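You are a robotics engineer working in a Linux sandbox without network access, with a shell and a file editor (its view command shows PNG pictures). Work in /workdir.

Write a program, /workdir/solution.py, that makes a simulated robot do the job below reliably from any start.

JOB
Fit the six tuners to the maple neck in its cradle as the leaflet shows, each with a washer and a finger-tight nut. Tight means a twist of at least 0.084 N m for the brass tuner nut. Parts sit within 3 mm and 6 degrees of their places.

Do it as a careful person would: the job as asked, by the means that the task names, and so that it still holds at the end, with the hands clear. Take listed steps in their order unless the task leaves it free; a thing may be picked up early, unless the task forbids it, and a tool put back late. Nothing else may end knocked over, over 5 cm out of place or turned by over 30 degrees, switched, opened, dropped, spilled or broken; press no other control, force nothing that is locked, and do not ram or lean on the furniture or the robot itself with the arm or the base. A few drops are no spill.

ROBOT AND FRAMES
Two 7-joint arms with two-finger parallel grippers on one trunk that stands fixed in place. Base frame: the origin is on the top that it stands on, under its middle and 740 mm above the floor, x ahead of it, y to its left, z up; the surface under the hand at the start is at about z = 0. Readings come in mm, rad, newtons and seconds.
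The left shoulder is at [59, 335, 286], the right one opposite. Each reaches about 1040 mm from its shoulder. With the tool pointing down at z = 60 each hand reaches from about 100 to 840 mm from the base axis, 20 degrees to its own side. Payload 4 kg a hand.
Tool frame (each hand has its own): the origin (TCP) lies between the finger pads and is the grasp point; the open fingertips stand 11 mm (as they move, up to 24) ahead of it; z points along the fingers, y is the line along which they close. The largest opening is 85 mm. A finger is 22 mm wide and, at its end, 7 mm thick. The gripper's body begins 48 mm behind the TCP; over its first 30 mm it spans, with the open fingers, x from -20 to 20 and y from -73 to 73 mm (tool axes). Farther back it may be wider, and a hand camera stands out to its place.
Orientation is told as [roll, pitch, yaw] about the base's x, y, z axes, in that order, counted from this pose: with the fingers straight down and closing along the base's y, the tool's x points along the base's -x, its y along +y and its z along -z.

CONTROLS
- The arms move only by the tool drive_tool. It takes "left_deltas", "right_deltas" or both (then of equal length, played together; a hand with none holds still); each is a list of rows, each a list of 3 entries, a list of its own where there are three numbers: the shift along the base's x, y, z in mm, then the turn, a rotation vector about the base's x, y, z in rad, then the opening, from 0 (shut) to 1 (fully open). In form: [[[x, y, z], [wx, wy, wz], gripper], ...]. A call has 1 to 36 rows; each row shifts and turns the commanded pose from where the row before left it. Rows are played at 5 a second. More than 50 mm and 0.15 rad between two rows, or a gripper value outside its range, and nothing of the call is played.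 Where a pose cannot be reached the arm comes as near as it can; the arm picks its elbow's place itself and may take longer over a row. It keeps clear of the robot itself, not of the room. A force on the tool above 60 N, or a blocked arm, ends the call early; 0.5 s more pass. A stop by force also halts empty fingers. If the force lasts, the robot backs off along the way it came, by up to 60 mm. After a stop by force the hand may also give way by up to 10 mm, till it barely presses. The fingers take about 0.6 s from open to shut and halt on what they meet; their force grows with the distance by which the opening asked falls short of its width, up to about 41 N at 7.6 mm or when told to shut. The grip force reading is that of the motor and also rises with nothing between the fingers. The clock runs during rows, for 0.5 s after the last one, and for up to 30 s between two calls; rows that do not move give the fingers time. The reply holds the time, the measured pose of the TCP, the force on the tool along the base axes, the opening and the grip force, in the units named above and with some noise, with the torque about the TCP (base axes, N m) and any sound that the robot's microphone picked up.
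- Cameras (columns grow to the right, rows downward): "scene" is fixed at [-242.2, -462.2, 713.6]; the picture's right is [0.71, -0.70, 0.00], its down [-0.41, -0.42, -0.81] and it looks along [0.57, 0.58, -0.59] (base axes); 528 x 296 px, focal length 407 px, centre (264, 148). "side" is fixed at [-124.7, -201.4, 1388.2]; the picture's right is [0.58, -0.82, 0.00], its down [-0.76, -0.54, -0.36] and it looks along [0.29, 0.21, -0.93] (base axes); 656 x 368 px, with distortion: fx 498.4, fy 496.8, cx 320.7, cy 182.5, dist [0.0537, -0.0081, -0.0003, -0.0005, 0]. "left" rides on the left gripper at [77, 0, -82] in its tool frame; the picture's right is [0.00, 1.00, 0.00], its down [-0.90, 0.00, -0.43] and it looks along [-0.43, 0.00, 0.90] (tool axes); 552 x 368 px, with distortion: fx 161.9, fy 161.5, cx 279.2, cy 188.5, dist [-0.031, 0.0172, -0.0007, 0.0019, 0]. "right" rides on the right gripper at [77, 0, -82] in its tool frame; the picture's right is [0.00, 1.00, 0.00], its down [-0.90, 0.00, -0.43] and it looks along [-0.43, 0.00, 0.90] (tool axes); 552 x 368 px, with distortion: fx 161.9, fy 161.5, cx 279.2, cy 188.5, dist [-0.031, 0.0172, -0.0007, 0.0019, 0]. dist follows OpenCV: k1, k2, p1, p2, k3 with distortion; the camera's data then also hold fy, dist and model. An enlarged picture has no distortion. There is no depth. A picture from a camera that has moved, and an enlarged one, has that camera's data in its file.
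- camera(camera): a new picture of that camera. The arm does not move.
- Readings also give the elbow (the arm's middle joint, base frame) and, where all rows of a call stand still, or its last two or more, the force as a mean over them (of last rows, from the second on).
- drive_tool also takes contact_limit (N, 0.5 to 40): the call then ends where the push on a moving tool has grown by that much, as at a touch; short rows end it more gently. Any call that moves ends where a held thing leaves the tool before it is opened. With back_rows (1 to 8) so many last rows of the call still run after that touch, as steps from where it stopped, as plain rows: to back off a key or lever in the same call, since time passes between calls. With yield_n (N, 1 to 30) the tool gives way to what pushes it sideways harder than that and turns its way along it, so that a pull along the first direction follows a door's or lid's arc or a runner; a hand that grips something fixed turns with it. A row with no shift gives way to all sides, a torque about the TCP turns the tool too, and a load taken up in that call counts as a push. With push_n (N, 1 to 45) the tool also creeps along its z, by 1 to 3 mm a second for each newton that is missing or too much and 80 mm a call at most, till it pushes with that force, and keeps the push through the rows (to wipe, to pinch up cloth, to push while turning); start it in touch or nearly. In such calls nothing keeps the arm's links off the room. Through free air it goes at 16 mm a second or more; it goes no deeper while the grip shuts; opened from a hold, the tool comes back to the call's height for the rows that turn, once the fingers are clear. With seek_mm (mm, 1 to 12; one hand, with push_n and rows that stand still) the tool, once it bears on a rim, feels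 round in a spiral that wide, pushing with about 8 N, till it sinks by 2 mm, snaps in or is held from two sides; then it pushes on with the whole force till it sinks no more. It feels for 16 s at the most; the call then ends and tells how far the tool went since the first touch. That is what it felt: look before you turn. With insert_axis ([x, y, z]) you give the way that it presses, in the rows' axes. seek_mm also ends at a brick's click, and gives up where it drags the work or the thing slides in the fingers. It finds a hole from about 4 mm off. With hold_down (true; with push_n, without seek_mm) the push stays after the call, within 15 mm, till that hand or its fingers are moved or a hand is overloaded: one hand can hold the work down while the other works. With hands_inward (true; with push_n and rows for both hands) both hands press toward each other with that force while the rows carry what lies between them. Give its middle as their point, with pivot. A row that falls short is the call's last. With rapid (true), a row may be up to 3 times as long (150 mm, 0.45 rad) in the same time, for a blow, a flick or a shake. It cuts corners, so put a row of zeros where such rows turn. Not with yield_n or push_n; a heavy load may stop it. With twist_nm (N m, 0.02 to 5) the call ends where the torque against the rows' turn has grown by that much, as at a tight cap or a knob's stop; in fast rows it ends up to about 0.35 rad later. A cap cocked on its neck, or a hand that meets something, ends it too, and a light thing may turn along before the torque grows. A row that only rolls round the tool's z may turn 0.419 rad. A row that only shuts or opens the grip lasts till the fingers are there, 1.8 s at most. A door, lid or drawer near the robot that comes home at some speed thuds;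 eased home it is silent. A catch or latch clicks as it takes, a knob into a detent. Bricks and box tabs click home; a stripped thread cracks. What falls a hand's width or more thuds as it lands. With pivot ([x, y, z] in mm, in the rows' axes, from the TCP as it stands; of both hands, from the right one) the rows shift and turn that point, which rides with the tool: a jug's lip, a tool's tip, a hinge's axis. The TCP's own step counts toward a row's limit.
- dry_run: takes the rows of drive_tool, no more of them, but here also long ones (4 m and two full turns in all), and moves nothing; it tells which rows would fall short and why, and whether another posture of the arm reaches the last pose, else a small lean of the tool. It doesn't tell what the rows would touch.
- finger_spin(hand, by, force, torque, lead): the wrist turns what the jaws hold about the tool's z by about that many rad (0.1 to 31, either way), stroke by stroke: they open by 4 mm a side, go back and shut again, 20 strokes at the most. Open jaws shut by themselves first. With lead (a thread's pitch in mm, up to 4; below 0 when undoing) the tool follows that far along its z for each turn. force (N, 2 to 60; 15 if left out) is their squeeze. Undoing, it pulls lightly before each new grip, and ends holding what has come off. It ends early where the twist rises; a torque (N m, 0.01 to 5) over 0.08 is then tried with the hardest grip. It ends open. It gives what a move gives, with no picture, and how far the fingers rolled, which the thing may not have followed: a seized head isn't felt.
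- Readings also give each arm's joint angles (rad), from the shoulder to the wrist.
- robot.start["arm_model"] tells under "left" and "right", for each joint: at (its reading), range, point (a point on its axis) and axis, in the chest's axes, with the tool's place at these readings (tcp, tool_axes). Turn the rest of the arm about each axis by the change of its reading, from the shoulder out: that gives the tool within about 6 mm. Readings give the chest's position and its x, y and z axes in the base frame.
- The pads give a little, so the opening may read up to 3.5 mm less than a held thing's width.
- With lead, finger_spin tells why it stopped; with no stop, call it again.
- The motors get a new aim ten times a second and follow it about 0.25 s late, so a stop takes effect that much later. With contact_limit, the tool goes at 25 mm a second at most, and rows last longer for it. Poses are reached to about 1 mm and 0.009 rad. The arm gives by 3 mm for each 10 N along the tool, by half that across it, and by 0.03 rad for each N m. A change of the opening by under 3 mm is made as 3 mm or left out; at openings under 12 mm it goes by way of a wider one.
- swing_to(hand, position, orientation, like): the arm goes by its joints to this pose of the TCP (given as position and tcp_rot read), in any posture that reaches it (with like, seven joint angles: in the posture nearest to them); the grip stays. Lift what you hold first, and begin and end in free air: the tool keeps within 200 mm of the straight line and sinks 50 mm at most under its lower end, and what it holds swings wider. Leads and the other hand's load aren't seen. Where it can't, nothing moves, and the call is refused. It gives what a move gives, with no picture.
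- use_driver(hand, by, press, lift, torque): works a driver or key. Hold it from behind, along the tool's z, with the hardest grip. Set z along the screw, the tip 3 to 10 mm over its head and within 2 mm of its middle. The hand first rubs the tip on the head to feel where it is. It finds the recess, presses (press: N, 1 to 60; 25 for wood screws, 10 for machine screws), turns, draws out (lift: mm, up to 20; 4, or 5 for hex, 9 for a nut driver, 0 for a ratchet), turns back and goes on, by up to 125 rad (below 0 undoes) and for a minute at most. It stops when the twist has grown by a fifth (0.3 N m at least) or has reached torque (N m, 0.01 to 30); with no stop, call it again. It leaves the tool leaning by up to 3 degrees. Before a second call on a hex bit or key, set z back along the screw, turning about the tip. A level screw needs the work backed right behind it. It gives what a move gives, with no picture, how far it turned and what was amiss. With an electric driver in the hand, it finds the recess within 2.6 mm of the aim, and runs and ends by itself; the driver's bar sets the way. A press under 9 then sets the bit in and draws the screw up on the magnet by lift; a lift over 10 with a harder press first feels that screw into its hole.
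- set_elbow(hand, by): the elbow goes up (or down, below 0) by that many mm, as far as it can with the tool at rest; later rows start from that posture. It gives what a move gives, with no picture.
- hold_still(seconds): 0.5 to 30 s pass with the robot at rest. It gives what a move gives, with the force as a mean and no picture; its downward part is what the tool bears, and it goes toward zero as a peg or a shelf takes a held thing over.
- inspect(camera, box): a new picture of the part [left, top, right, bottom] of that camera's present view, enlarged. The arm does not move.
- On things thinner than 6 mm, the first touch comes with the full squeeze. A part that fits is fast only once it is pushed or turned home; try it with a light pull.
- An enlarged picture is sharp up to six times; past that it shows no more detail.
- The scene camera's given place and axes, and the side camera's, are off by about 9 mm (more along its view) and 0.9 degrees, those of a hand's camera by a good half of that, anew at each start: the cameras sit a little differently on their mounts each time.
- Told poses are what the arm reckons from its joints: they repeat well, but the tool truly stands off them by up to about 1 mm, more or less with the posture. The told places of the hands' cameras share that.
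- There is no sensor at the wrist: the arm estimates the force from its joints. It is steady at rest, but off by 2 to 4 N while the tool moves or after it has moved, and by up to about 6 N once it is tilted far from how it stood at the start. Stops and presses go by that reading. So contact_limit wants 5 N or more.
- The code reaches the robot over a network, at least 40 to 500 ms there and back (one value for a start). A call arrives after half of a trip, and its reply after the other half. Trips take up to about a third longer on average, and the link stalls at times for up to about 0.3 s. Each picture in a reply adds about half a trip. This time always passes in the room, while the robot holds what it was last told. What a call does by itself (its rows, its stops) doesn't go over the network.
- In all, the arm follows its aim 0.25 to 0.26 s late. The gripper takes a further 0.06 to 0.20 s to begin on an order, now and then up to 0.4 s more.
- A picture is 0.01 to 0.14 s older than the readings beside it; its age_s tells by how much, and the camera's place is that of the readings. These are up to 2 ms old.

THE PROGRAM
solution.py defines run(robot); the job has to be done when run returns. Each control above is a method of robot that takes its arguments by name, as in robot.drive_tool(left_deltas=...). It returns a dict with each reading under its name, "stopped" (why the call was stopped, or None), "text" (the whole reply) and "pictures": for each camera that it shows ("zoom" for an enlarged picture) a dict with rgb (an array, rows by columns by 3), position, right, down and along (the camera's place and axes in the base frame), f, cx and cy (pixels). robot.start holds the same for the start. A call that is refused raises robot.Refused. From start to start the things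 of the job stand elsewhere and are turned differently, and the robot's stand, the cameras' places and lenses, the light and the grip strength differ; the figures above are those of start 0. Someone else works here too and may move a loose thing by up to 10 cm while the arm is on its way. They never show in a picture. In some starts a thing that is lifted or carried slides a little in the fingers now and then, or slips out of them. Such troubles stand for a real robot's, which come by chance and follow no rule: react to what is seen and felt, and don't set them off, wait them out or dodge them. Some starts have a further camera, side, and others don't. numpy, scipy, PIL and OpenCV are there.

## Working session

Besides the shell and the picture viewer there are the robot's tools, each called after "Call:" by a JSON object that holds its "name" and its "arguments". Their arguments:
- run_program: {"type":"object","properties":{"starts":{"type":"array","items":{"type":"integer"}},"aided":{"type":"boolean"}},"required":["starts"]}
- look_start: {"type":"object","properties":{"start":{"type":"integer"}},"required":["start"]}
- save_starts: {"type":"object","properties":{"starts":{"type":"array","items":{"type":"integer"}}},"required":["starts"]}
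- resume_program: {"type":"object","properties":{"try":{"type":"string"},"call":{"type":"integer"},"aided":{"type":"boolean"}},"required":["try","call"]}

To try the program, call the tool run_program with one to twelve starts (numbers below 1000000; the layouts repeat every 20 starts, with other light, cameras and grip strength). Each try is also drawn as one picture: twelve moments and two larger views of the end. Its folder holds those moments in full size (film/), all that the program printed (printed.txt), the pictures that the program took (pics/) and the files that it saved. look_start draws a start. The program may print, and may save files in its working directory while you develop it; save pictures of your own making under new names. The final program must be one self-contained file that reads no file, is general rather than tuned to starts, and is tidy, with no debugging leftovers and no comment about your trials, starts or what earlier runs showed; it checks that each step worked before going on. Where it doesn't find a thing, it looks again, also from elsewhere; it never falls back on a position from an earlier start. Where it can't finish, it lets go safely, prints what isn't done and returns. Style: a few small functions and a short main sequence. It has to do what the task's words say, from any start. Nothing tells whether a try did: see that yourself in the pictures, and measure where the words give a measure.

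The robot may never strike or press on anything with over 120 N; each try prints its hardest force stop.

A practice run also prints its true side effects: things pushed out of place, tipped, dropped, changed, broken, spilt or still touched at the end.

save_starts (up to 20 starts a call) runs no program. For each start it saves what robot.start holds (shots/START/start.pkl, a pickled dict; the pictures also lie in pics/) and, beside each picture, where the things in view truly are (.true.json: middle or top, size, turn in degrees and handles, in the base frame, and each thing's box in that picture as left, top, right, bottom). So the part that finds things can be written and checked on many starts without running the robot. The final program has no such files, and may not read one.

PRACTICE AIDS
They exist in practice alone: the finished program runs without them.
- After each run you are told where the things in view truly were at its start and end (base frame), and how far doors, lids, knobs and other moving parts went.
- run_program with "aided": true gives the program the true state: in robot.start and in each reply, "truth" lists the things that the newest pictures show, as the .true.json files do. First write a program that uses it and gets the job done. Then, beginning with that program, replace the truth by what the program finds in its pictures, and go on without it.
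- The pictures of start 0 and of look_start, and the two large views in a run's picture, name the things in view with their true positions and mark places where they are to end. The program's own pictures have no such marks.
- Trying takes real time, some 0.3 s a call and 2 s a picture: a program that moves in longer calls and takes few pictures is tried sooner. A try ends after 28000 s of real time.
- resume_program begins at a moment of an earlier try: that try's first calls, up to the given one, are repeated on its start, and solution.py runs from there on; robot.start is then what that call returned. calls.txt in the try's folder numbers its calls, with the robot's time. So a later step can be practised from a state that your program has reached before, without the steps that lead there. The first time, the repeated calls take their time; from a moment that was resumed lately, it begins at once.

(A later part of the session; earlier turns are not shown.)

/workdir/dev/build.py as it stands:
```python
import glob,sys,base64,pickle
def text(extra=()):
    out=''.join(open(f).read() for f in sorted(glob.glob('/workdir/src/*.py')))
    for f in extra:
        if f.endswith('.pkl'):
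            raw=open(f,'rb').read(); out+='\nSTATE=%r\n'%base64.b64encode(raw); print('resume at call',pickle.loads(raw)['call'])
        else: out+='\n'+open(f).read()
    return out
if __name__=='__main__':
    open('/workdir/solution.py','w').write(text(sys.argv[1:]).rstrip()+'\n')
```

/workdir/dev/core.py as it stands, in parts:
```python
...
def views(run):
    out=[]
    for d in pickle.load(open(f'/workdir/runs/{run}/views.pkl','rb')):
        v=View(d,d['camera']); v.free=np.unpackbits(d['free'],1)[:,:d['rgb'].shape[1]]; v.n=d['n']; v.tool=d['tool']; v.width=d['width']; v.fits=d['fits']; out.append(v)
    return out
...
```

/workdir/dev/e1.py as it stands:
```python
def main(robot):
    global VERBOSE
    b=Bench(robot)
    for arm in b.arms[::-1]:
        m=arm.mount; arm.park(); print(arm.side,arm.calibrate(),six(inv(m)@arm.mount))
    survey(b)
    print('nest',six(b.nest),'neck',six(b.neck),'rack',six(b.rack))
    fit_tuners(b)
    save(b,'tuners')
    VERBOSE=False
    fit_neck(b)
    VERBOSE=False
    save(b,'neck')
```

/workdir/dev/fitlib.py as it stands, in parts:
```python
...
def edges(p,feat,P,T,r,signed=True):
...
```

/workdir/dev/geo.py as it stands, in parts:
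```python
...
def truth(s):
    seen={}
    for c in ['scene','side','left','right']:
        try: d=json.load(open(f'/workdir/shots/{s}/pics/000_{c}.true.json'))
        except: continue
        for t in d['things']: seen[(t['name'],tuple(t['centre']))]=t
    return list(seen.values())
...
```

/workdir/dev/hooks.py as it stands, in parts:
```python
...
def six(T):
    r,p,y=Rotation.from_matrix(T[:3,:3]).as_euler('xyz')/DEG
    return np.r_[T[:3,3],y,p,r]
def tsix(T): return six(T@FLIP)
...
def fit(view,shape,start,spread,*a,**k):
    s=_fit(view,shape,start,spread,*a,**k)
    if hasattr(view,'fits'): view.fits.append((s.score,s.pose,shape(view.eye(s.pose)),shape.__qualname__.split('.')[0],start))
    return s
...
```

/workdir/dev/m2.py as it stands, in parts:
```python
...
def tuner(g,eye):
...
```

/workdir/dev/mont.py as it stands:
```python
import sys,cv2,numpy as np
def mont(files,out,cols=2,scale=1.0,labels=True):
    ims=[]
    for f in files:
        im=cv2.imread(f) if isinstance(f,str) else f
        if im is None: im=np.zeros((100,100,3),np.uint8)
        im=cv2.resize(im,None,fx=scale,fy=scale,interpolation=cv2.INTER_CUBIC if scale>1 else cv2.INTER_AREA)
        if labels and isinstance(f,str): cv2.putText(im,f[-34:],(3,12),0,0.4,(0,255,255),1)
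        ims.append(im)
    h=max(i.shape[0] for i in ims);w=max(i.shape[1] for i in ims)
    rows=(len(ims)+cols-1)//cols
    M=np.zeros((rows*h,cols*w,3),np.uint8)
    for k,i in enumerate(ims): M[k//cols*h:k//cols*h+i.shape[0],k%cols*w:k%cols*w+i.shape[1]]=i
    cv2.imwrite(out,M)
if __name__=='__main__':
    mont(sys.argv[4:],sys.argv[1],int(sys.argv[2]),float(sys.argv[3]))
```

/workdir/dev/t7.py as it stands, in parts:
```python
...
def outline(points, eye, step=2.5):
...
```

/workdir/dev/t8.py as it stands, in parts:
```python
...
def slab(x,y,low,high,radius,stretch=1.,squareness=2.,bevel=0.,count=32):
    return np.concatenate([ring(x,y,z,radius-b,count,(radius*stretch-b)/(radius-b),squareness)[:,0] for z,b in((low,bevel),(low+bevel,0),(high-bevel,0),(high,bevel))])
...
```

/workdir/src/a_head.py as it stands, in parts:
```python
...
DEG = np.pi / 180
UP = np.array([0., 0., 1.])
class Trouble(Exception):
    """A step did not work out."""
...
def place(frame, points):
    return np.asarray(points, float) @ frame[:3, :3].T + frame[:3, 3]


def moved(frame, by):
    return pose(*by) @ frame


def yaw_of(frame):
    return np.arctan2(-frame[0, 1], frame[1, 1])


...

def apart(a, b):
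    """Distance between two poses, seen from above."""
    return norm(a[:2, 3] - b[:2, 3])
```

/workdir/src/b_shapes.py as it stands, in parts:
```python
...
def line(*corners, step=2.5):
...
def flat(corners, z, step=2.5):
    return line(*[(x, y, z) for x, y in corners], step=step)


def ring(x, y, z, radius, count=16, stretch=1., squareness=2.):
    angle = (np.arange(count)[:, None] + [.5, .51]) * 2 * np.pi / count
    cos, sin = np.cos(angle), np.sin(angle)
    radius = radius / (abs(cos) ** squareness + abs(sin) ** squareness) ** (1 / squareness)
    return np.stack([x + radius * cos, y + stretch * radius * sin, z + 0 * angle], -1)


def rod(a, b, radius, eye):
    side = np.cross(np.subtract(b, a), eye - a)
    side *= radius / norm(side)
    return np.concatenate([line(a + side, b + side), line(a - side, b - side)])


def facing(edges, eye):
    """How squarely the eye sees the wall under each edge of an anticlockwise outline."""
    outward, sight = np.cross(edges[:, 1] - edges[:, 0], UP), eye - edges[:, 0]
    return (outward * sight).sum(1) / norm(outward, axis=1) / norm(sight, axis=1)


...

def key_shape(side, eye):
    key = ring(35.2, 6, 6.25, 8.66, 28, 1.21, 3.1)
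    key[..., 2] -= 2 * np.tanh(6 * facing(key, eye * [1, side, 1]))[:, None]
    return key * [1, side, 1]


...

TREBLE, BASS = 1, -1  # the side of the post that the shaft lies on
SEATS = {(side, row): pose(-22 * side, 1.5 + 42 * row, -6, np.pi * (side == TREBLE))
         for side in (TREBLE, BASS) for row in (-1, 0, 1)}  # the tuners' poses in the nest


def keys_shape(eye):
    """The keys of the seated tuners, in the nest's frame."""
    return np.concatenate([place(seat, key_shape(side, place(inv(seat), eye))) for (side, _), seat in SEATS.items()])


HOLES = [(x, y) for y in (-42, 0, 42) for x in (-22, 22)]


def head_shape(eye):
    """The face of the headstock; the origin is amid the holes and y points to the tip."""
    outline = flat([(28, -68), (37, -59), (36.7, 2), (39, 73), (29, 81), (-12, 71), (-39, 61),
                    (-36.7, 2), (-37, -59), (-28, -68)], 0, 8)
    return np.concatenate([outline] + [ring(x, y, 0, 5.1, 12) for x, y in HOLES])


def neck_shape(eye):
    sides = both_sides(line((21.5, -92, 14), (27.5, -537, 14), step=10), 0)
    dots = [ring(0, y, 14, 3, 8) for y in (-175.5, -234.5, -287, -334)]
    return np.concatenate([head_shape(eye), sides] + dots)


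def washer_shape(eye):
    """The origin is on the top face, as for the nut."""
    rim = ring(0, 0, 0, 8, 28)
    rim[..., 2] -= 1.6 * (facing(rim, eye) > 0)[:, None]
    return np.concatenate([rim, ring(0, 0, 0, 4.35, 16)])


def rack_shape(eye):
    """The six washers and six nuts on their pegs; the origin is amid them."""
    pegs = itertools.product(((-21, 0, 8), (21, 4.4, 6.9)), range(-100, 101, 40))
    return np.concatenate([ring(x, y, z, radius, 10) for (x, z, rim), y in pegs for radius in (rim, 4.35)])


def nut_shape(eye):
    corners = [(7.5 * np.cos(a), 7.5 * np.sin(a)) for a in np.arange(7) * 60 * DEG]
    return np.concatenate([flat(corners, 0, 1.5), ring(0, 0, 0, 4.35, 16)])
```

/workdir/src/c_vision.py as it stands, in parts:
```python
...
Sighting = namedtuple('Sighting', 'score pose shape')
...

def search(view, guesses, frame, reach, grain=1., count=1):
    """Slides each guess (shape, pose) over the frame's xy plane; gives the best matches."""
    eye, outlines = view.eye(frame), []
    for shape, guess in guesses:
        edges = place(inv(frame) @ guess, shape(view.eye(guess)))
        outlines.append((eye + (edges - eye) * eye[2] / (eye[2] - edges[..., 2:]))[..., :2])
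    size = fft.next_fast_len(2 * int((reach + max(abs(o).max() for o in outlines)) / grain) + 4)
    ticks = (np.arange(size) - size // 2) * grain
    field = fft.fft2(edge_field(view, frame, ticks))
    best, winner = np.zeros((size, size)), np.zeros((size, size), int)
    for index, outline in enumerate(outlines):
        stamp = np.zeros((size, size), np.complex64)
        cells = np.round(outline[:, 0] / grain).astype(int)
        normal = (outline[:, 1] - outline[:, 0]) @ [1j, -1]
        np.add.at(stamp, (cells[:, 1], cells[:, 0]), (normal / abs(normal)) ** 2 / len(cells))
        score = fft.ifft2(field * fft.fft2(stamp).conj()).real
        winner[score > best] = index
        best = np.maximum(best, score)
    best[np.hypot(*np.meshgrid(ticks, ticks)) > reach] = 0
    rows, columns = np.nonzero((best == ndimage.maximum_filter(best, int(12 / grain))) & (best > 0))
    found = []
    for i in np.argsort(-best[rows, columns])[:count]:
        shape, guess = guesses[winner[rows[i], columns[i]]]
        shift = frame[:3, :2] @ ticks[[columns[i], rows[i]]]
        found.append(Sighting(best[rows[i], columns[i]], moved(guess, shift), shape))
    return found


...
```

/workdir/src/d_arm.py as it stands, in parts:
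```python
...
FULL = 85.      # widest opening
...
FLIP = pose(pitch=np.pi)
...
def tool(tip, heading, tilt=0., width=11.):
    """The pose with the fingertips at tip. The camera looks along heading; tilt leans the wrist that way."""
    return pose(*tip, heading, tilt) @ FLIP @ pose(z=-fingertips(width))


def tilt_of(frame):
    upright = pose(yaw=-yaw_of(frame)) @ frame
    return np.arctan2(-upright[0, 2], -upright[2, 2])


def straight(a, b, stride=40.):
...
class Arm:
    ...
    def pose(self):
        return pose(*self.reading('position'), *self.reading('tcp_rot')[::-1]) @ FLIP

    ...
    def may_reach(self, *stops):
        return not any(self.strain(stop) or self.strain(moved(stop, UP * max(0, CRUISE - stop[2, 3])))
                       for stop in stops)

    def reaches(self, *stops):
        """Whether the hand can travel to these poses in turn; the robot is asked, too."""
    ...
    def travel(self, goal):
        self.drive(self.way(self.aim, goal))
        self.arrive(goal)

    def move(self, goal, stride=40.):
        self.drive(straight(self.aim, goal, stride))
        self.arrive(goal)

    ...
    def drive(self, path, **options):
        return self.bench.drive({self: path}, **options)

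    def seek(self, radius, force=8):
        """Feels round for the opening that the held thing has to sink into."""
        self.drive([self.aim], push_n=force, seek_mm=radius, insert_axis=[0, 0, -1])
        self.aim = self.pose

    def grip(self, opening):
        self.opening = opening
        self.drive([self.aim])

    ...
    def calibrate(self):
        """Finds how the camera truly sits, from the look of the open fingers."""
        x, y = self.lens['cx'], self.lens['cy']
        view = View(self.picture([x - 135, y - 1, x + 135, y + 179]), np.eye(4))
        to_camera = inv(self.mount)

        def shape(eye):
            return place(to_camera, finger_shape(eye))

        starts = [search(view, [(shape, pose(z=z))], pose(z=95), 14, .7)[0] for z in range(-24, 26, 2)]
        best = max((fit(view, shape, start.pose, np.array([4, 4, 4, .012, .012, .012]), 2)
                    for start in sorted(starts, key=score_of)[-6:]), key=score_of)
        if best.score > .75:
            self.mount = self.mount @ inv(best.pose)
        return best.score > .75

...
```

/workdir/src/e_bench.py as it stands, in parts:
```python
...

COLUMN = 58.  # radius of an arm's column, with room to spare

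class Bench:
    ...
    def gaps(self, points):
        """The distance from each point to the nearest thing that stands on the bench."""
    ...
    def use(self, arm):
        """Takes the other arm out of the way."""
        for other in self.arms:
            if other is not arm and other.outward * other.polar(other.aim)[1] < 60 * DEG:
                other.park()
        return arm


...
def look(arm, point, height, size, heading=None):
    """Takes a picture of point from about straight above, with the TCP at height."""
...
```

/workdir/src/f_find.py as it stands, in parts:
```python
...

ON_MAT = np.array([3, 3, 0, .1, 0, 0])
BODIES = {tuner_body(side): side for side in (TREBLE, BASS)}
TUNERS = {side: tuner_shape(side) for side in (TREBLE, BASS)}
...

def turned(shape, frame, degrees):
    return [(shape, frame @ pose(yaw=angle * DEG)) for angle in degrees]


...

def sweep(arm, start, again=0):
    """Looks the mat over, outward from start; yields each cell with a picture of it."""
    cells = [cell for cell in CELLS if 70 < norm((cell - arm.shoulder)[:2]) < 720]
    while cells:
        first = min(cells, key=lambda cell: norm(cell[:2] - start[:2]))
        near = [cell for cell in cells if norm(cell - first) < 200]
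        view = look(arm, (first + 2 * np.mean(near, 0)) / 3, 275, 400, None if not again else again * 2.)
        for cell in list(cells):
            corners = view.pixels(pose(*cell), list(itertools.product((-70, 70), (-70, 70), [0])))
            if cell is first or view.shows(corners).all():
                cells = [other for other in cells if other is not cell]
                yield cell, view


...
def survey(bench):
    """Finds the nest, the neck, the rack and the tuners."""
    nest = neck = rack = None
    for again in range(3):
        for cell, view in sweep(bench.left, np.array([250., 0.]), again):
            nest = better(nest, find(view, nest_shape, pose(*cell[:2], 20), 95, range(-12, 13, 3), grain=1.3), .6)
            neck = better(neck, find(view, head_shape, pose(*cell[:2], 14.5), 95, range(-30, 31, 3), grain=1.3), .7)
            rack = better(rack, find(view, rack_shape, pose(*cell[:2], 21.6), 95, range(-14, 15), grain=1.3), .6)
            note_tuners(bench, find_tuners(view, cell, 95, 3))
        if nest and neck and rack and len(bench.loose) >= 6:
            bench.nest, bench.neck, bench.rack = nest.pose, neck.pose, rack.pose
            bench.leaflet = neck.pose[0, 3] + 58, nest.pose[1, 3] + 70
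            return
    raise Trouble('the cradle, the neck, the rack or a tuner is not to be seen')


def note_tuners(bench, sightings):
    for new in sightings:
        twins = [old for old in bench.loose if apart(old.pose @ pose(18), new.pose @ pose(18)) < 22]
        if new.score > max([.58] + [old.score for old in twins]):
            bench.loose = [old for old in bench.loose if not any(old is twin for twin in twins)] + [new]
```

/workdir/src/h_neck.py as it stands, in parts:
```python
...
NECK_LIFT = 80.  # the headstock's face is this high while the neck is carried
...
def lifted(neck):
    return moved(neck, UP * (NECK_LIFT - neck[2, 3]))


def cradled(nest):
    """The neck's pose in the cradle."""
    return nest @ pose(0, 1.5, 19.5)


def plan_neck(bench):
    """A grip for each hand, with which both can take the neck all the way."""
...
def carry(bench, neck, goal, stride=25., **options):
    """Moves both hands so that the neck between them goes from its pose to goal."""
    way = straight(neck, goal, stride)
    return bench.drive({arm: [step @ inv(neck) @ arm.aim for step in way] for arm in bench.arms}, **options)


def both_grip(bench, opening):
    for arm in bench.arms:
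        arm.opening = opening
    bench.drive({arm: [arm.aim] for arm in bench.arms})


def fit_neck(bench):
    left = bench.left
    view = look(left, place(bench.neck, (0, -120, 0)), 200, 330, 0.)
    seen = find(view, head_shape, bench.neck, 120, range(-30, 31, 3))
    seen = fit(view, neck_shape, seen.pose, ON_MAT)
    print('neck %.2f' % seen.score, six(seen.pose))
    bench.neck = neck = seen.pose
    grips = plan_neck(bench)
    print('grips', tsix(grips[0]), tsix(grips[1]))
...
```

View /workdir/view/a.png

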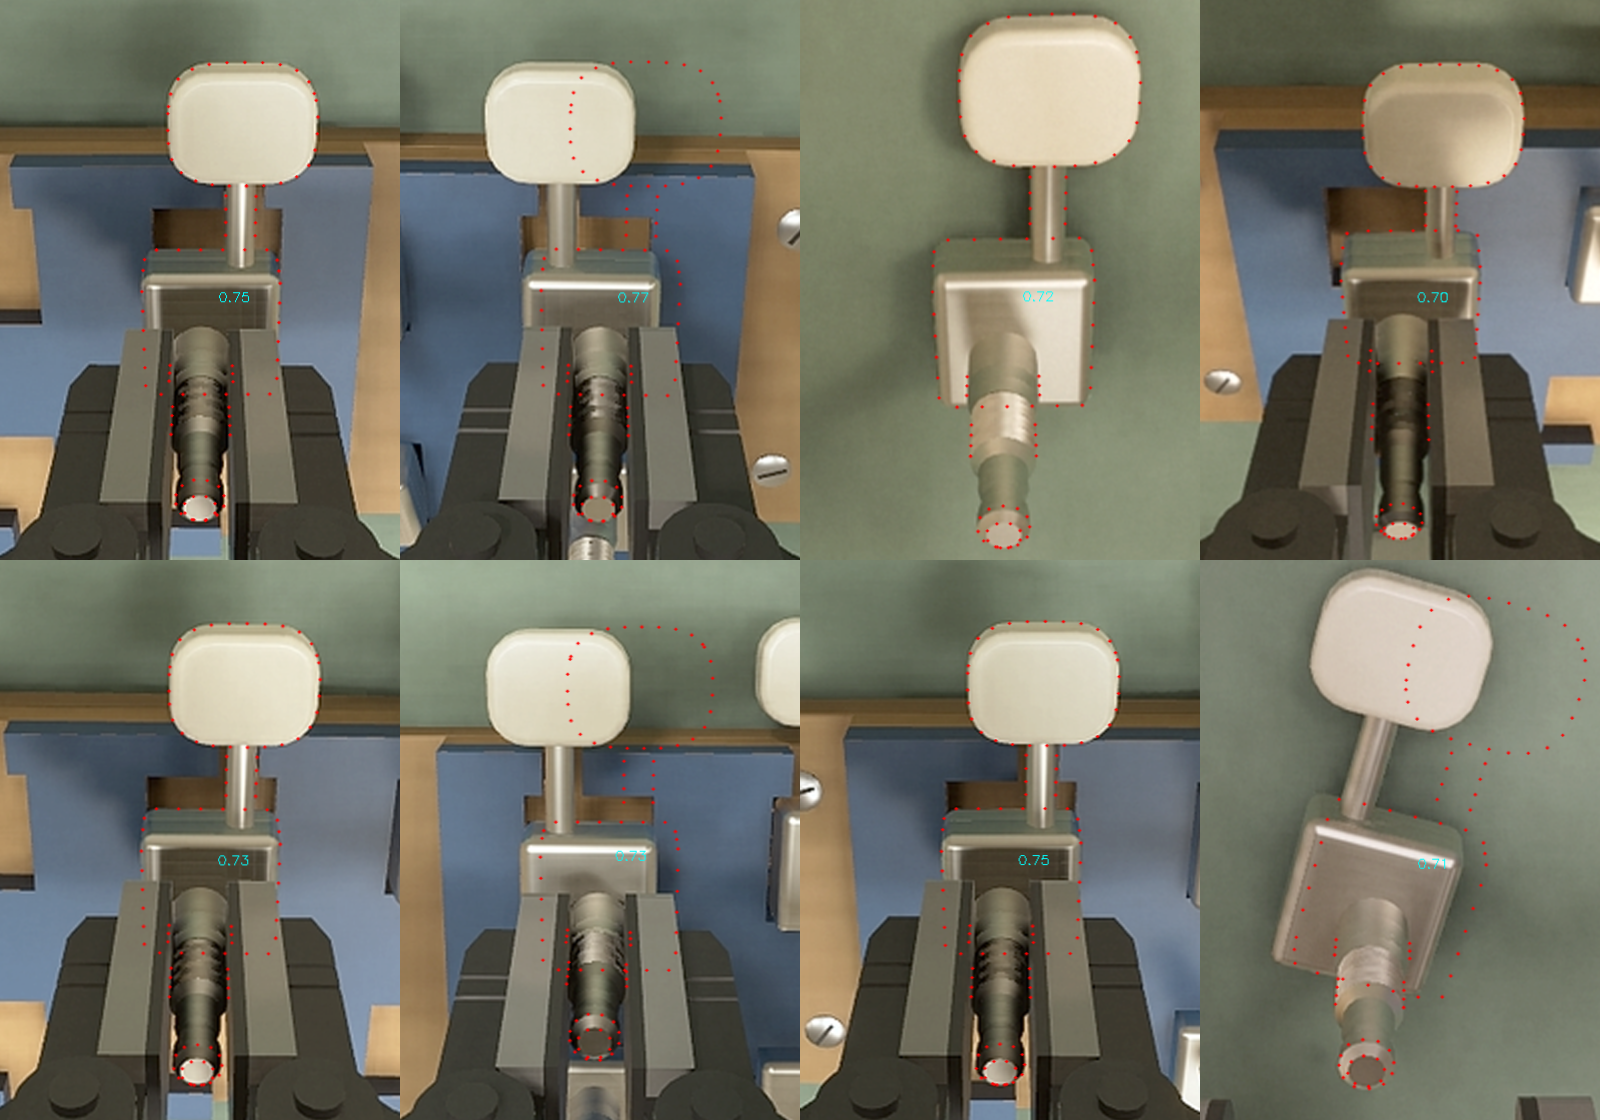

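```bash
cd /workdir; python3 - <<'E'
p='src/b_shapes.py'; s=open(p).read()
s=s.replace('''def facing(edges, eye):
    """How squarely the eye sees the wall under each edge of an anticlockwise outline."""
    outward, sight = np.cross(edges[:, 1] - edges[:, 0], UP), eye - edges[:, 0]
    return (outward * sight).sum(1) / norm(outward, axis=1) / norm(sight, axis=1)
''','''def slab(x, y, low, high, radius, bevel=0., stretch=1., squareness=2.):
    """Points on a rounded, upright solid."""
    layers = (low, radius - bevel), (low + bevel, radius), (high - bevel, radius), (high, radius - bevel)
    return np.concatenate([ring(x, y, z, size, 48, stretch, squareness)[:, 0] for z, size in layers])


def silhouette(points, eye, step=2.5):
    """The outline of a convex solid."""
    ahead = points.mean(0) - eye
    seen = (points - eye) @ np.linalg.svd(ahead[None])[2][1:].T / ((points - eye) @ ahead)[:, None]
    hull = cv2.convexHull(np.float32(1e5 * seen), returnPoints=False).ravel()
    corners = points[np.r_[hull, hull[0]]]
    run = np.r_[0, np.cumsum(norm(np.diff(corners, axis=0), axis=1))]
    at = np.arange(step / 2, run[-1], step)[:, None] + [0, .1]
    return np.stack([np.interp(at, run, column) for column in corners.T], -1)
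''')
a=s.index('def key_shape'); b=s.index('HOLES = [')
s=s[:a]+'''TREBLE, BASS = 1, -1  # the side of the post that the shaft lies on
SEATS = {(side, row): pose(-22 * side, 1.5 + 42 * row, -6, np.pi * (side == TREBLE))
         for side in (TREBLE, BASS) for row in (-1, 0, 1)}  # the tuners' poses in the nest
KEY = slab(35.2, 6, 3.6, 8.2, 8.8, .8, 1.2, 3.1)
HOUSING = slab(1.6, 1.5, 0, 11, 11, 1.3, .955, 20)
KNOB = slab(0, 0, 42, 44.7, 3, 1)


def tuner_body(side):
    """Key, shaft and housing; the origin is under the post and x points to the key."""
    def shape(eye):
        eye = eye * [1, side, 1]
        return np.concatenate([silhouette(KEY, eye), silhouette(HOUSING, eye, 3.5),
                               rod((15, 6, 5.6), (26, 6, 5.6), 2.25, eye)]) * [1, side, 1]
    return shape


def post_shape(eye):
    return np.concatenate([silhouette(KNOB, eye, 1.7), ring(0, 0, 44.7, 2, 8), rod((0, 0, 26), (0, 0, 33), 4, eye)])


def tuner_shape(side):
    def shape(eye):
        return np.concatenate([tuner_body(side)(eye), post_shape(eye), rod((0, 0, 13), (0, 0, 21), 4.7, eye)])
    return shape


'''+s[b:]
s=s.replace('''def neck_shape(eye):''','''def posts_shape(eye):
    """The headstock with the posts through it."""
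    feet = [np.array([x, y, -25.]) for x, y in HOLES]
    return np.concatenate([head_shape(eye)[:-6 * 12]] + [post_shape(eye - foot) + foot for foot in feet])


def neck_shape(eye):''')
a=s.index('def washer_shape'); b=s.index('def rack_shape')
s=s[:a]+'''WASHER = slab(0, 0, -1.6, 0, 8)  # the origin is on the top face, as for the nut
NUT = np.array([(7.5 * np.cos(a), 7.5 * np.sin(a), z) for z in (0, -6) for a in np.arange(7) * 60 * DEG])


def washer_shape(eye):
    return np.concatenate([silhouette(WASHER, eye, 1.8), ring(0, 0, 0, 4.35)])


def nut_shape(eye):
    return np.concatenate([silhouette(NUT, eye, 2.5), line(*NUT[:7]), ring(0, 0, 0, 4.35)])


'''+s[b:s.index('def nut_shape')].rstrip()+'\n'
open(p,'w').write(s)

p='src/f_find.py'; s=open(p).read()
a=s.index('def turned'); b=s.index('def sweep')
s=s[:a]+'''def turned(frame, degrees):
    return [frame @ pose(yaw=angle * DEG) for angle in degrees]


def find(view, shape, guesses, reach=9., spread=NEARLY):
    """The best match for a shape within reach of the guessed poses."""
    level = pose(*place(guesses[0], shape(view.eye(guesses[0]))[:, 0]).mean(0))
    found = search(view, [(shape, guess) for guess in guesses], level, reach)
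    return fit(view, shape, found[0].pose, spread) if found else Sighting(0, guesses[0], shape)


def find_tuners(view, point, reach, count=1):
    """Upright tuners within reach of point."""
    level = pose(*point[:2], 7)
    guesses = [(body, guess @ pose(-18, 0, -7)) for body in BODIES for guess in turned(level, range(0, 360, 6))]
    found = [fit(view, TUNERS[BODIES[match.shape]], match.pose, ON_MAT)
             for match in search(view, guesses, level, reach, count) if match.score > .33]
    return sorted(found, key=score_of, reverse=True)


'''+s[b:]
s=s.replace("ON_MAT = np.array([3, 3, 0, .1, 0, 0])\n","""ON_MAT = np.array([3, 3, 0, .1, 0, 0])  # how far a fit may go from its start
NEARLY = np.array([2, 2, 1, .005, 0, 0])
FREELY = np.array([3, 3, 3, .1, .1, .1])
""")
s=s.replace("find(view, nest_shape, pose(*cell[:2], 20), 95, range(-12, 13, 3), grain=1.3)","find(view, nest_shape, turned(pose(*cell[:2], 20), range(-12, 13, 3)), 95, ON_MAT)")
s=s.replace("find(view, head_shape, pose(*cell[:2], 14.5), 95, range(-30, 31, 3), grain=1.3)","find(view, head_shape, turned(pose(*cell[:2], 14.5), range(-30, 31, 3)), 95, ON_MAT)")
s=s.replace("find(view, rack_shape, pose(*cell[:2], 21.6), 95, range(-14, 15), grain=1.3)","find(view, rack_shape, turned(pose(*cell[:2], 21.6), range(-14, 15)), 95, ON_MAT)")
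open(p,'w').write(s)

p='src/c_vision.py'; s=open(p).read()
s=s.replace("def search(view, guesses, frame, reach, grain=1., count=1):","def search(view, guesses, frame, reach, count=1):")
s=s.replace("    eye, outlines = view.eye(frame), []\n","    eye, outlines = view.eye(frame), []\n    grain = max(.7, min(1.3, reach / 25))\n")
open(p,'w').write(s)
p='src/d_arm.py'; s=open(p).read()
s=s.replace("pose(z=95), 14, .7)[0]","pose(z=95), 14)[0]")
a=s.index('    def seek('); b=s.index('    def grip(')
s=s[:a]+'''    def feel(self, goal, limit=7):
        """Goes slowly to goal, or till it meets something; gives how far short of goal it ends."""
        self.drive(straight(self.aim, goal, 1.4), contact_limit=limit)
        return norm((self.pose - goal)[:3, 3])

'''+s[b:]
open(p,'w').write(s)
p='src/a_head.py'; s=open(p).read()
s=s.replace('''def apart(a, b):''','''def lean(frame):
    """The angle between a pose's z axis and the vertical."""
    return np.arccos(np.clip(frame[2, 2], -1, 1))


def apart(a, b):''')
open(p,'w').write(s)
p='src/e_bench.py'; s=open(p).read()
s=s.replace("COLUMN = 58.  # radius of an arm's column, with room to spare","COLUMN = 58.  # radius of an arm's column, with room to spare")
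s+='''

def plan(bench, thing, grips, goals, arms=None):
    """The arm, the grip and the goal for taking a thing to one of the goals, or None."""
    def cost(option):
        arm, grip = option
        room = bench.gaps(place(thing @ grip, [(0, -20, 14), (0, 20, 14)])).min()
        return 4 * lean(thing @ grip @ FLIP) + .5 * np.cos(yaw_of(grip)) + max(0, 12 - room) + (arm is bench.right)

    for arm, grip in sorted(itertools.product(arms or bench.arms, grips), key=cost):
        if arm.may_reach(thing @ grip):
            for goal in itertools.islice((goal for goal in goals if arm.may_reach(goal @ grip)), 2):
                if arm.reaches(thing @ grip, goal @ grip):
                    return arm, grip, goal
'''
open(p,'w').write(s)
E
cat > src/g_tuners.py <<'E'


# ---------------------------------------------------------------- tuners

POST_OPENING = 26.
POST_GRIPS = [tool((0, 0, 13 + 11 * abs(np.sin(tilt * DEG))), heading, tilt * DEG)
              for heading in HEADINGS for tilt in (0, 9, -9, 15, -15, 21, -21, 27, -27, 33, -33)]
SEATING_GRIPS = [grip for grip in POST_GRIPS if np.cos(yaw_of(grip)) < .3]  # the camera sees the key
NUDGES = [(0, 0), (.6, 0), (0, .7), (0, -.7), (-.7, 0), (.8, .8), (.8, -.8), (-.8, .8), (-.8, -.8), (1.4, 0)]


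def side_of(tuner):
    return TREBLE if tuner.shape is TUNERS[TREBLE] else BASS


def stands_at(tuner, goal):
    """Whether a sighting shows the tuner upright at goal."""
    ends = [(0, 0, 0), (0, 0, 45), (35, 0, 0)]
    return tuner.score > .5 and norm(place(tuner.pose, ends) - place(goal, ends), axis=1).max() < 3.3


def stopovers(bench, pockets):
    """Bare places on the mat from which a tuner can be taken to one of the pockets."""
    seatings = [(arm, grip) for grip in sorted(SEATING_GRIPS, key=lambda grip: abs(tilt_of(grip)))
                for arm in bench.arms if any(arm.may_reach(pocket @ grip) for pocket in pockets)][:8]
    spots = place(bench.nest, list(itertools.product(range(-120, 300, 30), range(-300, 300, 30), [-10])))
    spots = sorted(spots[bench.gaps(spots) > 50], key=lambda spot: norm(spot - bench.nest[:3, 3]))
    stops = [pose(*spot[:2], 0, yaw) for spot in spots for yaw in HEADINGS[::4]]
    return [stop for stop in stops if sum(arm.may_reach(stop @ grip) for arm, grip in seatings) > len(seatings) / 2]


def sight_tuner(view, shape, guess):
    """A closer look at a tuner that may lean."""
    middle = pose(z=12)
    leans = itertools.product((0, -.2, .2), repeat=2)
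    return find(view, shape, [guess @ middle @ pose(0, 0, 0, 0, *by) @ inv(middle) for by in leans], 12, FREELY)


def take_tuner(arm, tuner, grip):
    """Grips the tuner by its post; gives its pose in the hand."""
    arm.opening = POST_OPENING
    arm.bench.use(arm).travel(moved(tuner.pose @ grip, UP * 45))
    seen = find(arm.view(place(tuner.pose, (16, 0, 15)), 90), tuner.shape, [tuner.pose], 12, ON_MAT)
    print('   pick %.2f' % seen.score, six(inv(tuner.pose) @ seen.pose))
    if seen.score < .5:
        raise Trouble('a tuner is not where it was')
    goal = seen.pose @ grip
    arm.move(moved(goal, UP * 36))
    if arm.drive(straight(arm.aim, goal, 4), contact_limit=10) and arm.pose[2, 3] > goal[2, 3] + 3:
        raise Trouble('the fingers met something beside a tuner')
    held = inv(arm.pose) @ seen.pose
    arm.grip(0)
    if not 3.5 < arm.width < 11:
        raise Trouble('the fingers missed a tuner')
    return held


def set_tuner(arm, shape, held, goal):
    """Carries the tuner to goal, on the mat or in a pocket, and stands it there."""
    bench, aim = arm.bench, goal
    arm.travel(moved(goal @ inv(held), UP * 12))
    for nudge in NUDGES:
        view = arm.view(goal[:3, 3], 130)
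        seen = sight_tuner(view, shape, arm.pose @ held)
        nest = find(view, nest_shape, [bench.nest])
        print('   in hand %.2f' % seen.score, six(inv(arm.pose @ held) @ seen.pose), 'nest %.2f' % nest.score, six(inv(bench.nest) @ nest.pose)[:3], 'at', six(inv(aim) @ seen.pose))
        if seen.score < .5:
            raise Trouble('a tuner has slid in the fingers')
        held = inv(arm.pose) @ seen.pose
        if nest.score > .4 and goal[2, 3] > 5:
            aim = nest.pose @ inv(bench.nest) @ goal
        if stands_at(seen, aim):
            break
        if seen.pose[2, 3] < aim[2, 3] + 9:
            arm.move(moved(arm.aim, UP * (aim[2, 3] + 12 - seen.pose[2, 3])))
        arm.move(aim @ pose(*nudge, 9) @ inv(held))
        arm.feel(aim @ pose(*nudge, -2) @ inv(held))
    arm.grip(POST_OPENING)
    arm.move(moved(arm.aim, UP * 45))
    seen = sight_tuner(arm.view(place(goal, (16, 0, 15)), 90), shape, aim)
    print('   set %.2f' % seen.score, six(inv(aim) @ seen.pose), stands_at(seen, aim))
    return seen, stands_at(seen, aim)


def fit_tuner(bench, tuner):
    side = side_of(tuner)
    pockets = {key: bench.nest @ seat for key, seat in SEATS.items() if key[0] == side and key not in bench.seated}
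    chosen = (plan(bench, tuner.pose, SEATING_GRIPS, pockets.values())
              or plan(bench, tuner.pose, POST_GRIPS, stopovers(bench, pockets.values())))
    if not chosen:
        raise Trouble('a tuner is out of reach')
    arm, grip, goal = chosen
    print('tuner', side, six(tuner.pose)[:4], arm.side, tsix(grip)[3:5], six(goal)[:4])
    bench.loose = [other for other in bench.loose if other is not tuner]
    seen, stands = set_tuner(arm, tuner.shape, take_tuner(arm, tuner, grip), goal)
    pocket = [key for key in pockets if pockets[key] is goal]
    if pocket and stands:
        bench.seated[pocket[0]] = goal
    elif stands:
        bench.loose.append(seen._replace(pose=pose(*seen.pose[:2, 3], 0, yaw_of(seen.pose))))
    else:
        raise Trouble('a tuner does not stand where it was put')


def fit_tuners(bench):
    view = look(bench.left, bench.nest[:3, 3], 130, 170)
    bench.nest = find(view, nest_shape, [bench.nest], 9, ON_MAT).pose
    while len(bench.seated) < 6:
        fit_tuner(bench, min(bench.loose, key=lambda tuner: apart(tuner.pose, bench.nest)))
E
python3 - <<'E'
p='/workdir/src/h_neck.py'; s=open(p).read()
a=s.index('def fit_neck')
s=s[:a]+'''def aim_at_posts(bench, grip):
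    """Looks at the tuners as the left hand will stand over them; gives the neck's goal."""
    left = bench.use(bench.left)
    left.opening = FULL
    left.travel(lifted(cradled(bench.nest)) @ grip)
    view = left.view(bench.nest[:3, 3], 170)
    nest = find(view, nest_shape, [bench.nest])
    tips = []
    for (side, _), seat in SEATS.items():
        seen = sight_tuner(view, TUNERS[side], nest.pose @ seat)
        print('   seat %.2f' % seen.score, six(inv(nest.pose @ seat) @ seen.pose), stands_at(seen, nest.pose @ seat))
    print('nest %.2f' % nest.score, six(inv(bench.nest) @ nest.pose))
    return cradled(nest.pose)


def fit_neck(bench):
    left = bench.left
    view = look(left, place(bench.neck, (0, -120, 0)), 200, 330, 0.)
    seen = find(view, head_shape, turned(bench.neck, range(-30, 31, 3)), 120, ON_MAT)
    seen = fit(view, neck_shape, seen.pose, ON_MAT)
    print('neck %.2f' % seen.score, six(seen.pose))
    bench.neck = neck = seen.pose
    grips = plan_neck(bench)
    print('grips', tsix(grips[0]), tsix(grips[1]))
    goal = aim_at_posts(bench, grips[0])
    for arm, grip in zip(bench.arms, grips):
        arm.opening = FULL
        arm.travel(moved(neck @ grip, UP * 45))
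    seen = find(left.view(place(neck, (0, -20, 0)), 170), head_shape, [neck])
    print('neck near %.2f' % seen.score, six(seen.pose))
    neck = seen.pose
    for arm, grip in zip(bench.arms, grips):
        arm.move(moved(neck @ grip, UP * 30))
    bench.drive({arm: straight(moved(neck @ grip, UP * 30), neck @ grip, 5) for arm, grip in zip(bench.arms, grips)}, contact_limit=10)
    both_grip(bench, 0)
    held = inv(left.pose) @ neck
    carry(bench, neck, lifted(neck))
    carry(bench, lifted(neck), lifted(goal))
    for height, stop in ((NECK_LIFT - goal[2, 3], 20), (20, -4)):
        view = left.view(place(goal, (0, 0, height)), 150)
        seen = find(view, head_shape, [left.pose @ held], 9, np.array([2, 2, 2, .01, .01, .01]))
        print('in hand %.2f' % seen.score, six(inv(left.pose @ held) @ seen.pose))
        held = inv(left.pose) @ seen.pose
        carry(bench, left.aim @ held, moved(goal, UP * (height - 3)))
        carry(bench, moved(goal, UP * (height - 3)), moved(goal, UP * stop), 1.5, contact_limit=12)
        print('down', six(inv(goal) @ left.pose @ held))
    both_grip(bench, FULL)
    bench.drive({arm: straight(arm.aim, moved(arm.aim, UP * 60)) for arm in bench.arms})
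    seen = find(left.view(goal[:3, 3], 130), posts_shape, [goal], 9, np.array([2, 2, 2, .02, .02, .02]))
    print('set %.2f' % seen.score, six(inv(goal) @ seen.pose))
    bench.neck = seen.pose
'''
open(p,'w').write(s)
E
python3 dev/build.py dev/hooks.py dev/e1.py; python3 -m pyflakes solution.py 2>/dev/null | head; cat > dev/t9.py <<'E'
from core import *
D=pickle.load(open('/tmp/tv.pkl','rb')); W={r:{v.n:v for v in views(r)} for r in {d[0] for d in D}}
t=time.time()
for r,n,p,side,s in D[::3]+[('011_start17',112,[f[1] for f in W['011_start17'][112].fits][0],1,0),('008_start17',68,W['008_start17'][68].fits[0][1],-1,0)]:
    f=sight_tuner(W[r][n],TUNERS[side],p); print(r,n,'%.2f %.2f'%(s,f.score),six(inv(p)@f.pose),stands_at(f,p))
print(time.time()-t)
for v in list(W['011_start17'].values())[:14]:
    for s,p,e,name,st in v.fits:
        if name=='tuner_shape' and s>.5: print('%.2f'%s,[round(f.score,2) for f in find_tuners(v,place(p,(18,0,0))+[40,30,0],95,3)],end='; ')
E
cd dev; python3 t9.py | cut -c1-600
```

```text
008_start17 51 0.71 0.72 [ 0.01 -0.12  0.12  0.15 -0.67 -0.05] True
008_start17 88 0.67 0.74 [ 0.16 -0.06  0.15  0.16 -1.18 -0.07] True
010_start0 56 0.74 0.75 [-0.18  0.54 -0.2  -0.63 -0.47  0.83] True
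010_start0 89 0.65 0.65 [-2.04  0.43  2.04 -0.25  6.02  1.26] True
010_start0 102 0.65 0.66 [-0.42  0.36  0.6  -0.45  1.13  0.63] True
010_start17 52 0.72 0.78 [-0.21 -0.4   0.83  0.39  0.67 -0.69] True
010_start17 92 0.76 0.74 [-0.11 -0.76  0.4   0.95 -0.06 -1.03] True
011_start17 51 0.75 0.76 [-0.29 -0.22  0.83  0.39  0.83 -0.18] True
011_start17 92 0.76 0.71 [-0.16 -0.15  0.5   0.32  0.25  0.02] True
011_start0 61 0.69 0.76 [-0.06  0.19  0.61 -0.32  0.25 -0.08] True
009_start16 61 0.66 0.73 [ 0.05  0.2  -0.5  -0.25 -1.14  0.24] True
011_start17 112 0.00 0.78 [-2.37 -0.52  2.81  1.54 15.28  0.85] False
008_start17 68 0.00 0.80 [-1.91 -0.53  2.92  0.65 15.9  -0.09] False
0.4823472499847412
0.65 [np.float64(0.64)]; 0.75 [np.float64(0.67), np.float64(0.48), np.float64(0.29)]; 0.72 [np.float64(0.68), np.float64(0.28), np.float64(0.14)]; 0.78 [np.float64(0.72), np.float64(0.27), np.float64(0.2)]; 0.83 [np.float64(0.78), np.float64(0.5)]; 0.80 [np.float64(0.68)]; 0.81 [np.float64(0.69), np.float64(0.69), np.float64(0.44)]; 0.81 [np.float64(0.69), np.float64(0.48)]; 0.51 [np.float64(0.68), np.float64(0.48), np.float64(0.26)]; 0.81 [np.float64(0.69)]; 0.81 [np.float64(0.7), np.float64(0.68), np.float64(0.45)]; 0.78 [np.float64(0.67), np.float64(0.44)]; 0.73 [np.float64(0.69)]; 
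```

```bash
cd /workdir; cat > dev/t10.py <<'E'
from core import *
import geo
TOP=flat([(12.6,-8.3),(12.6,11.3),(-8.2,11.3),(-8.2,-8.3),(12.6,-8.3)],11,3.5)
def variant(kind,side,knob=True):
    def shape(eye):
        e=eye*[1,side,1]; parts=[silhouette(KEY,e),rod((15,6,5.6),(26,6,5.6),2.25,e)]
        if 's' in kind: parts.append(silhouette(HOUSING,e,3.5 if 't' not in kind else 6))
        if 't' in kind: parts.append(TOP)
        if 'k' in kind: parts.append(silhouette(KNOB,e,1.7))
        if 'd' in kind: parts.append(ring(0,0,44.7,2,8))
        if 'r' in kind: parts.append(rod((0,0,26),(0,0,33),4,e))
        if 'c' in kind: parts.append(rod((0,0,13),(0,0,21),4.7,e))
        return np.concatenate(parts)*[1,side,1]
    return shape
C=[]
for run,s in(('011_start17',17),('011_start0',0),('009_start16',16)):
    T=[t for t in geo.truth(s) if 'side tuner' in t['name']]
    for v in views(run):
        if v.tool[2,3]<250: continue
        for sc,p,e,name,st in v.fits:
            if name=='tuner_shape':
                side=1 if e[:28,0,1].mean()>0 else -1; c=place(p,(17.5,3.7*side,0))
                ok=any(norm(c[:2]-t['centre'][:2])<7 and ('treble' in t['name'])==(side==1) for t in T) and sc>.6
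                C.append((v,p,side,ok)); 
                if ok: C.append((v,p@pose(0,12*side),-side,False))
print(len(C),sum(c[3] for c in C))
for kind in('skdrc','tkdrc','stkdrc','tdr','stdr','stkd','tkd','sdr'):
    M={s:variant(kind,s) for s in(1,-1)}
    S=np.array([fit(v,M[side],p,ON_MAT).score for v,p,side,ok in C]); ok=np.array([c[3] for c in C])
    print(kind,np.sort(S[ok])[:3],np.median(S[ok]).round(2),np.sort(S[~ok])[-5:])
E
cd dev; python3 t10.py | cut -c1-300
```

```text
155 32
skdrc [0.57 0.58 0.6 ] 0.68 [0.47 0.49 0.49 0.49 0.52]
tkdrc [0.6  0.62 0.63] 0.74 [0.51 0.51 0.52 0.54 0.58]
stkdrc [0.59 0.61 0.61] 0.71 [0.47 0.47 0.48 0.48 0.49]
tdr [0.62 0.65 0.66] 0.77 [0.58 0.58 0.58 0.62 0.66]
stdr [0.61 0.62 0.62] 0.72 [0.51 0.52 0.53 0.53 0.54]
stkd [0.58 0.6  0.6 ] 0.71 [0.49 0.49 0.49 0.5  0.51]
tkd [0.6  0.6  0.62] 0.74 [0.55 0.55 0.55 0.56 0.56]
sdr [0.58 0.6  0.62] 0.69 [0.51 0.53 0.54 0.55 0.56]
```

```bash
cd /workdir; python3 - <<'E'
p='src/b_shapes.py'; s=open(p).read()
s=s.replace('''KNOB = slab''','''LID = flat([(12.6, -8.3), (12.6, 11.3), (-8.2, 11.3), (-8.2, -8.3), (12.6, -8.3)], 11, 3.5)
KNOB = slab''')
s=s.replace("silhouette(HOUSING, eye, 3.5),","silhouette(HOUSING, eye, 6), LID,")
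open(p,'w').write(s)
p='src/f_find.py'; s=open(p).read()
s=s.replace("max([.58]","max([.54]")
open(p,'w').write(s)
E
cd dev; python3 t9.py | cut -c1-100 | head -14; cd ..; python3 dev/build.py dev/hooks.py dev/e1.py
```

```text
008_start17 51 0.71 0.72 [-0.06 -0.13  1.15  0.23  0.6  -0.04] True
008_start17 88 0.67 0.65 [-0.09  0.04  1.99  0.12  1.42  0.18] True
010_start0 56 0.74 0.67 [ 0.    0.54 -0.77 -0.65 -1.39  0.78] True
010_start0 89 0.65 0.72 [-1.1   0.22  2.94 -0.14  5.43  0.48] False
010_start0 102 0.65 0.61 [-1.74  0.61  1.97 -0.94  5.58  1.07] True
010_start17 52 0.72 0.69 [-0.19 -0.18  0.91  0.14  0.66 -0.34] True
010_start17 92 0.76 0.67 [-0.2  -0.73  0.89  0.96  0.61 -0.87] True
011_start17 51 0.75 0.70 [-0.11 -0.26 -0.28  0.4  -0.83 -0.2 ] True
011_start17 92 0.76 0.69 [-0.24 -0.05  0.64  0.11  0.58  0.04] True
011_start0 61 0.69 0.69 [-0.02  0.11  0.53 -0.12  0.23  0.19] True
009_start16 61 0.66 0.68 [ 0.02  0.05  0.42 -0.04 -0.28 -0.2 ] True
011_start17 112 0.00 0.70 [-2.6  -0.46  1.93  1.48 14.92  0.85] False
008_start17 68 0.00 0.74 [-1.91 -0.59  2.91  0.73 15.9  -0.15] False
0.5662739276885986
```

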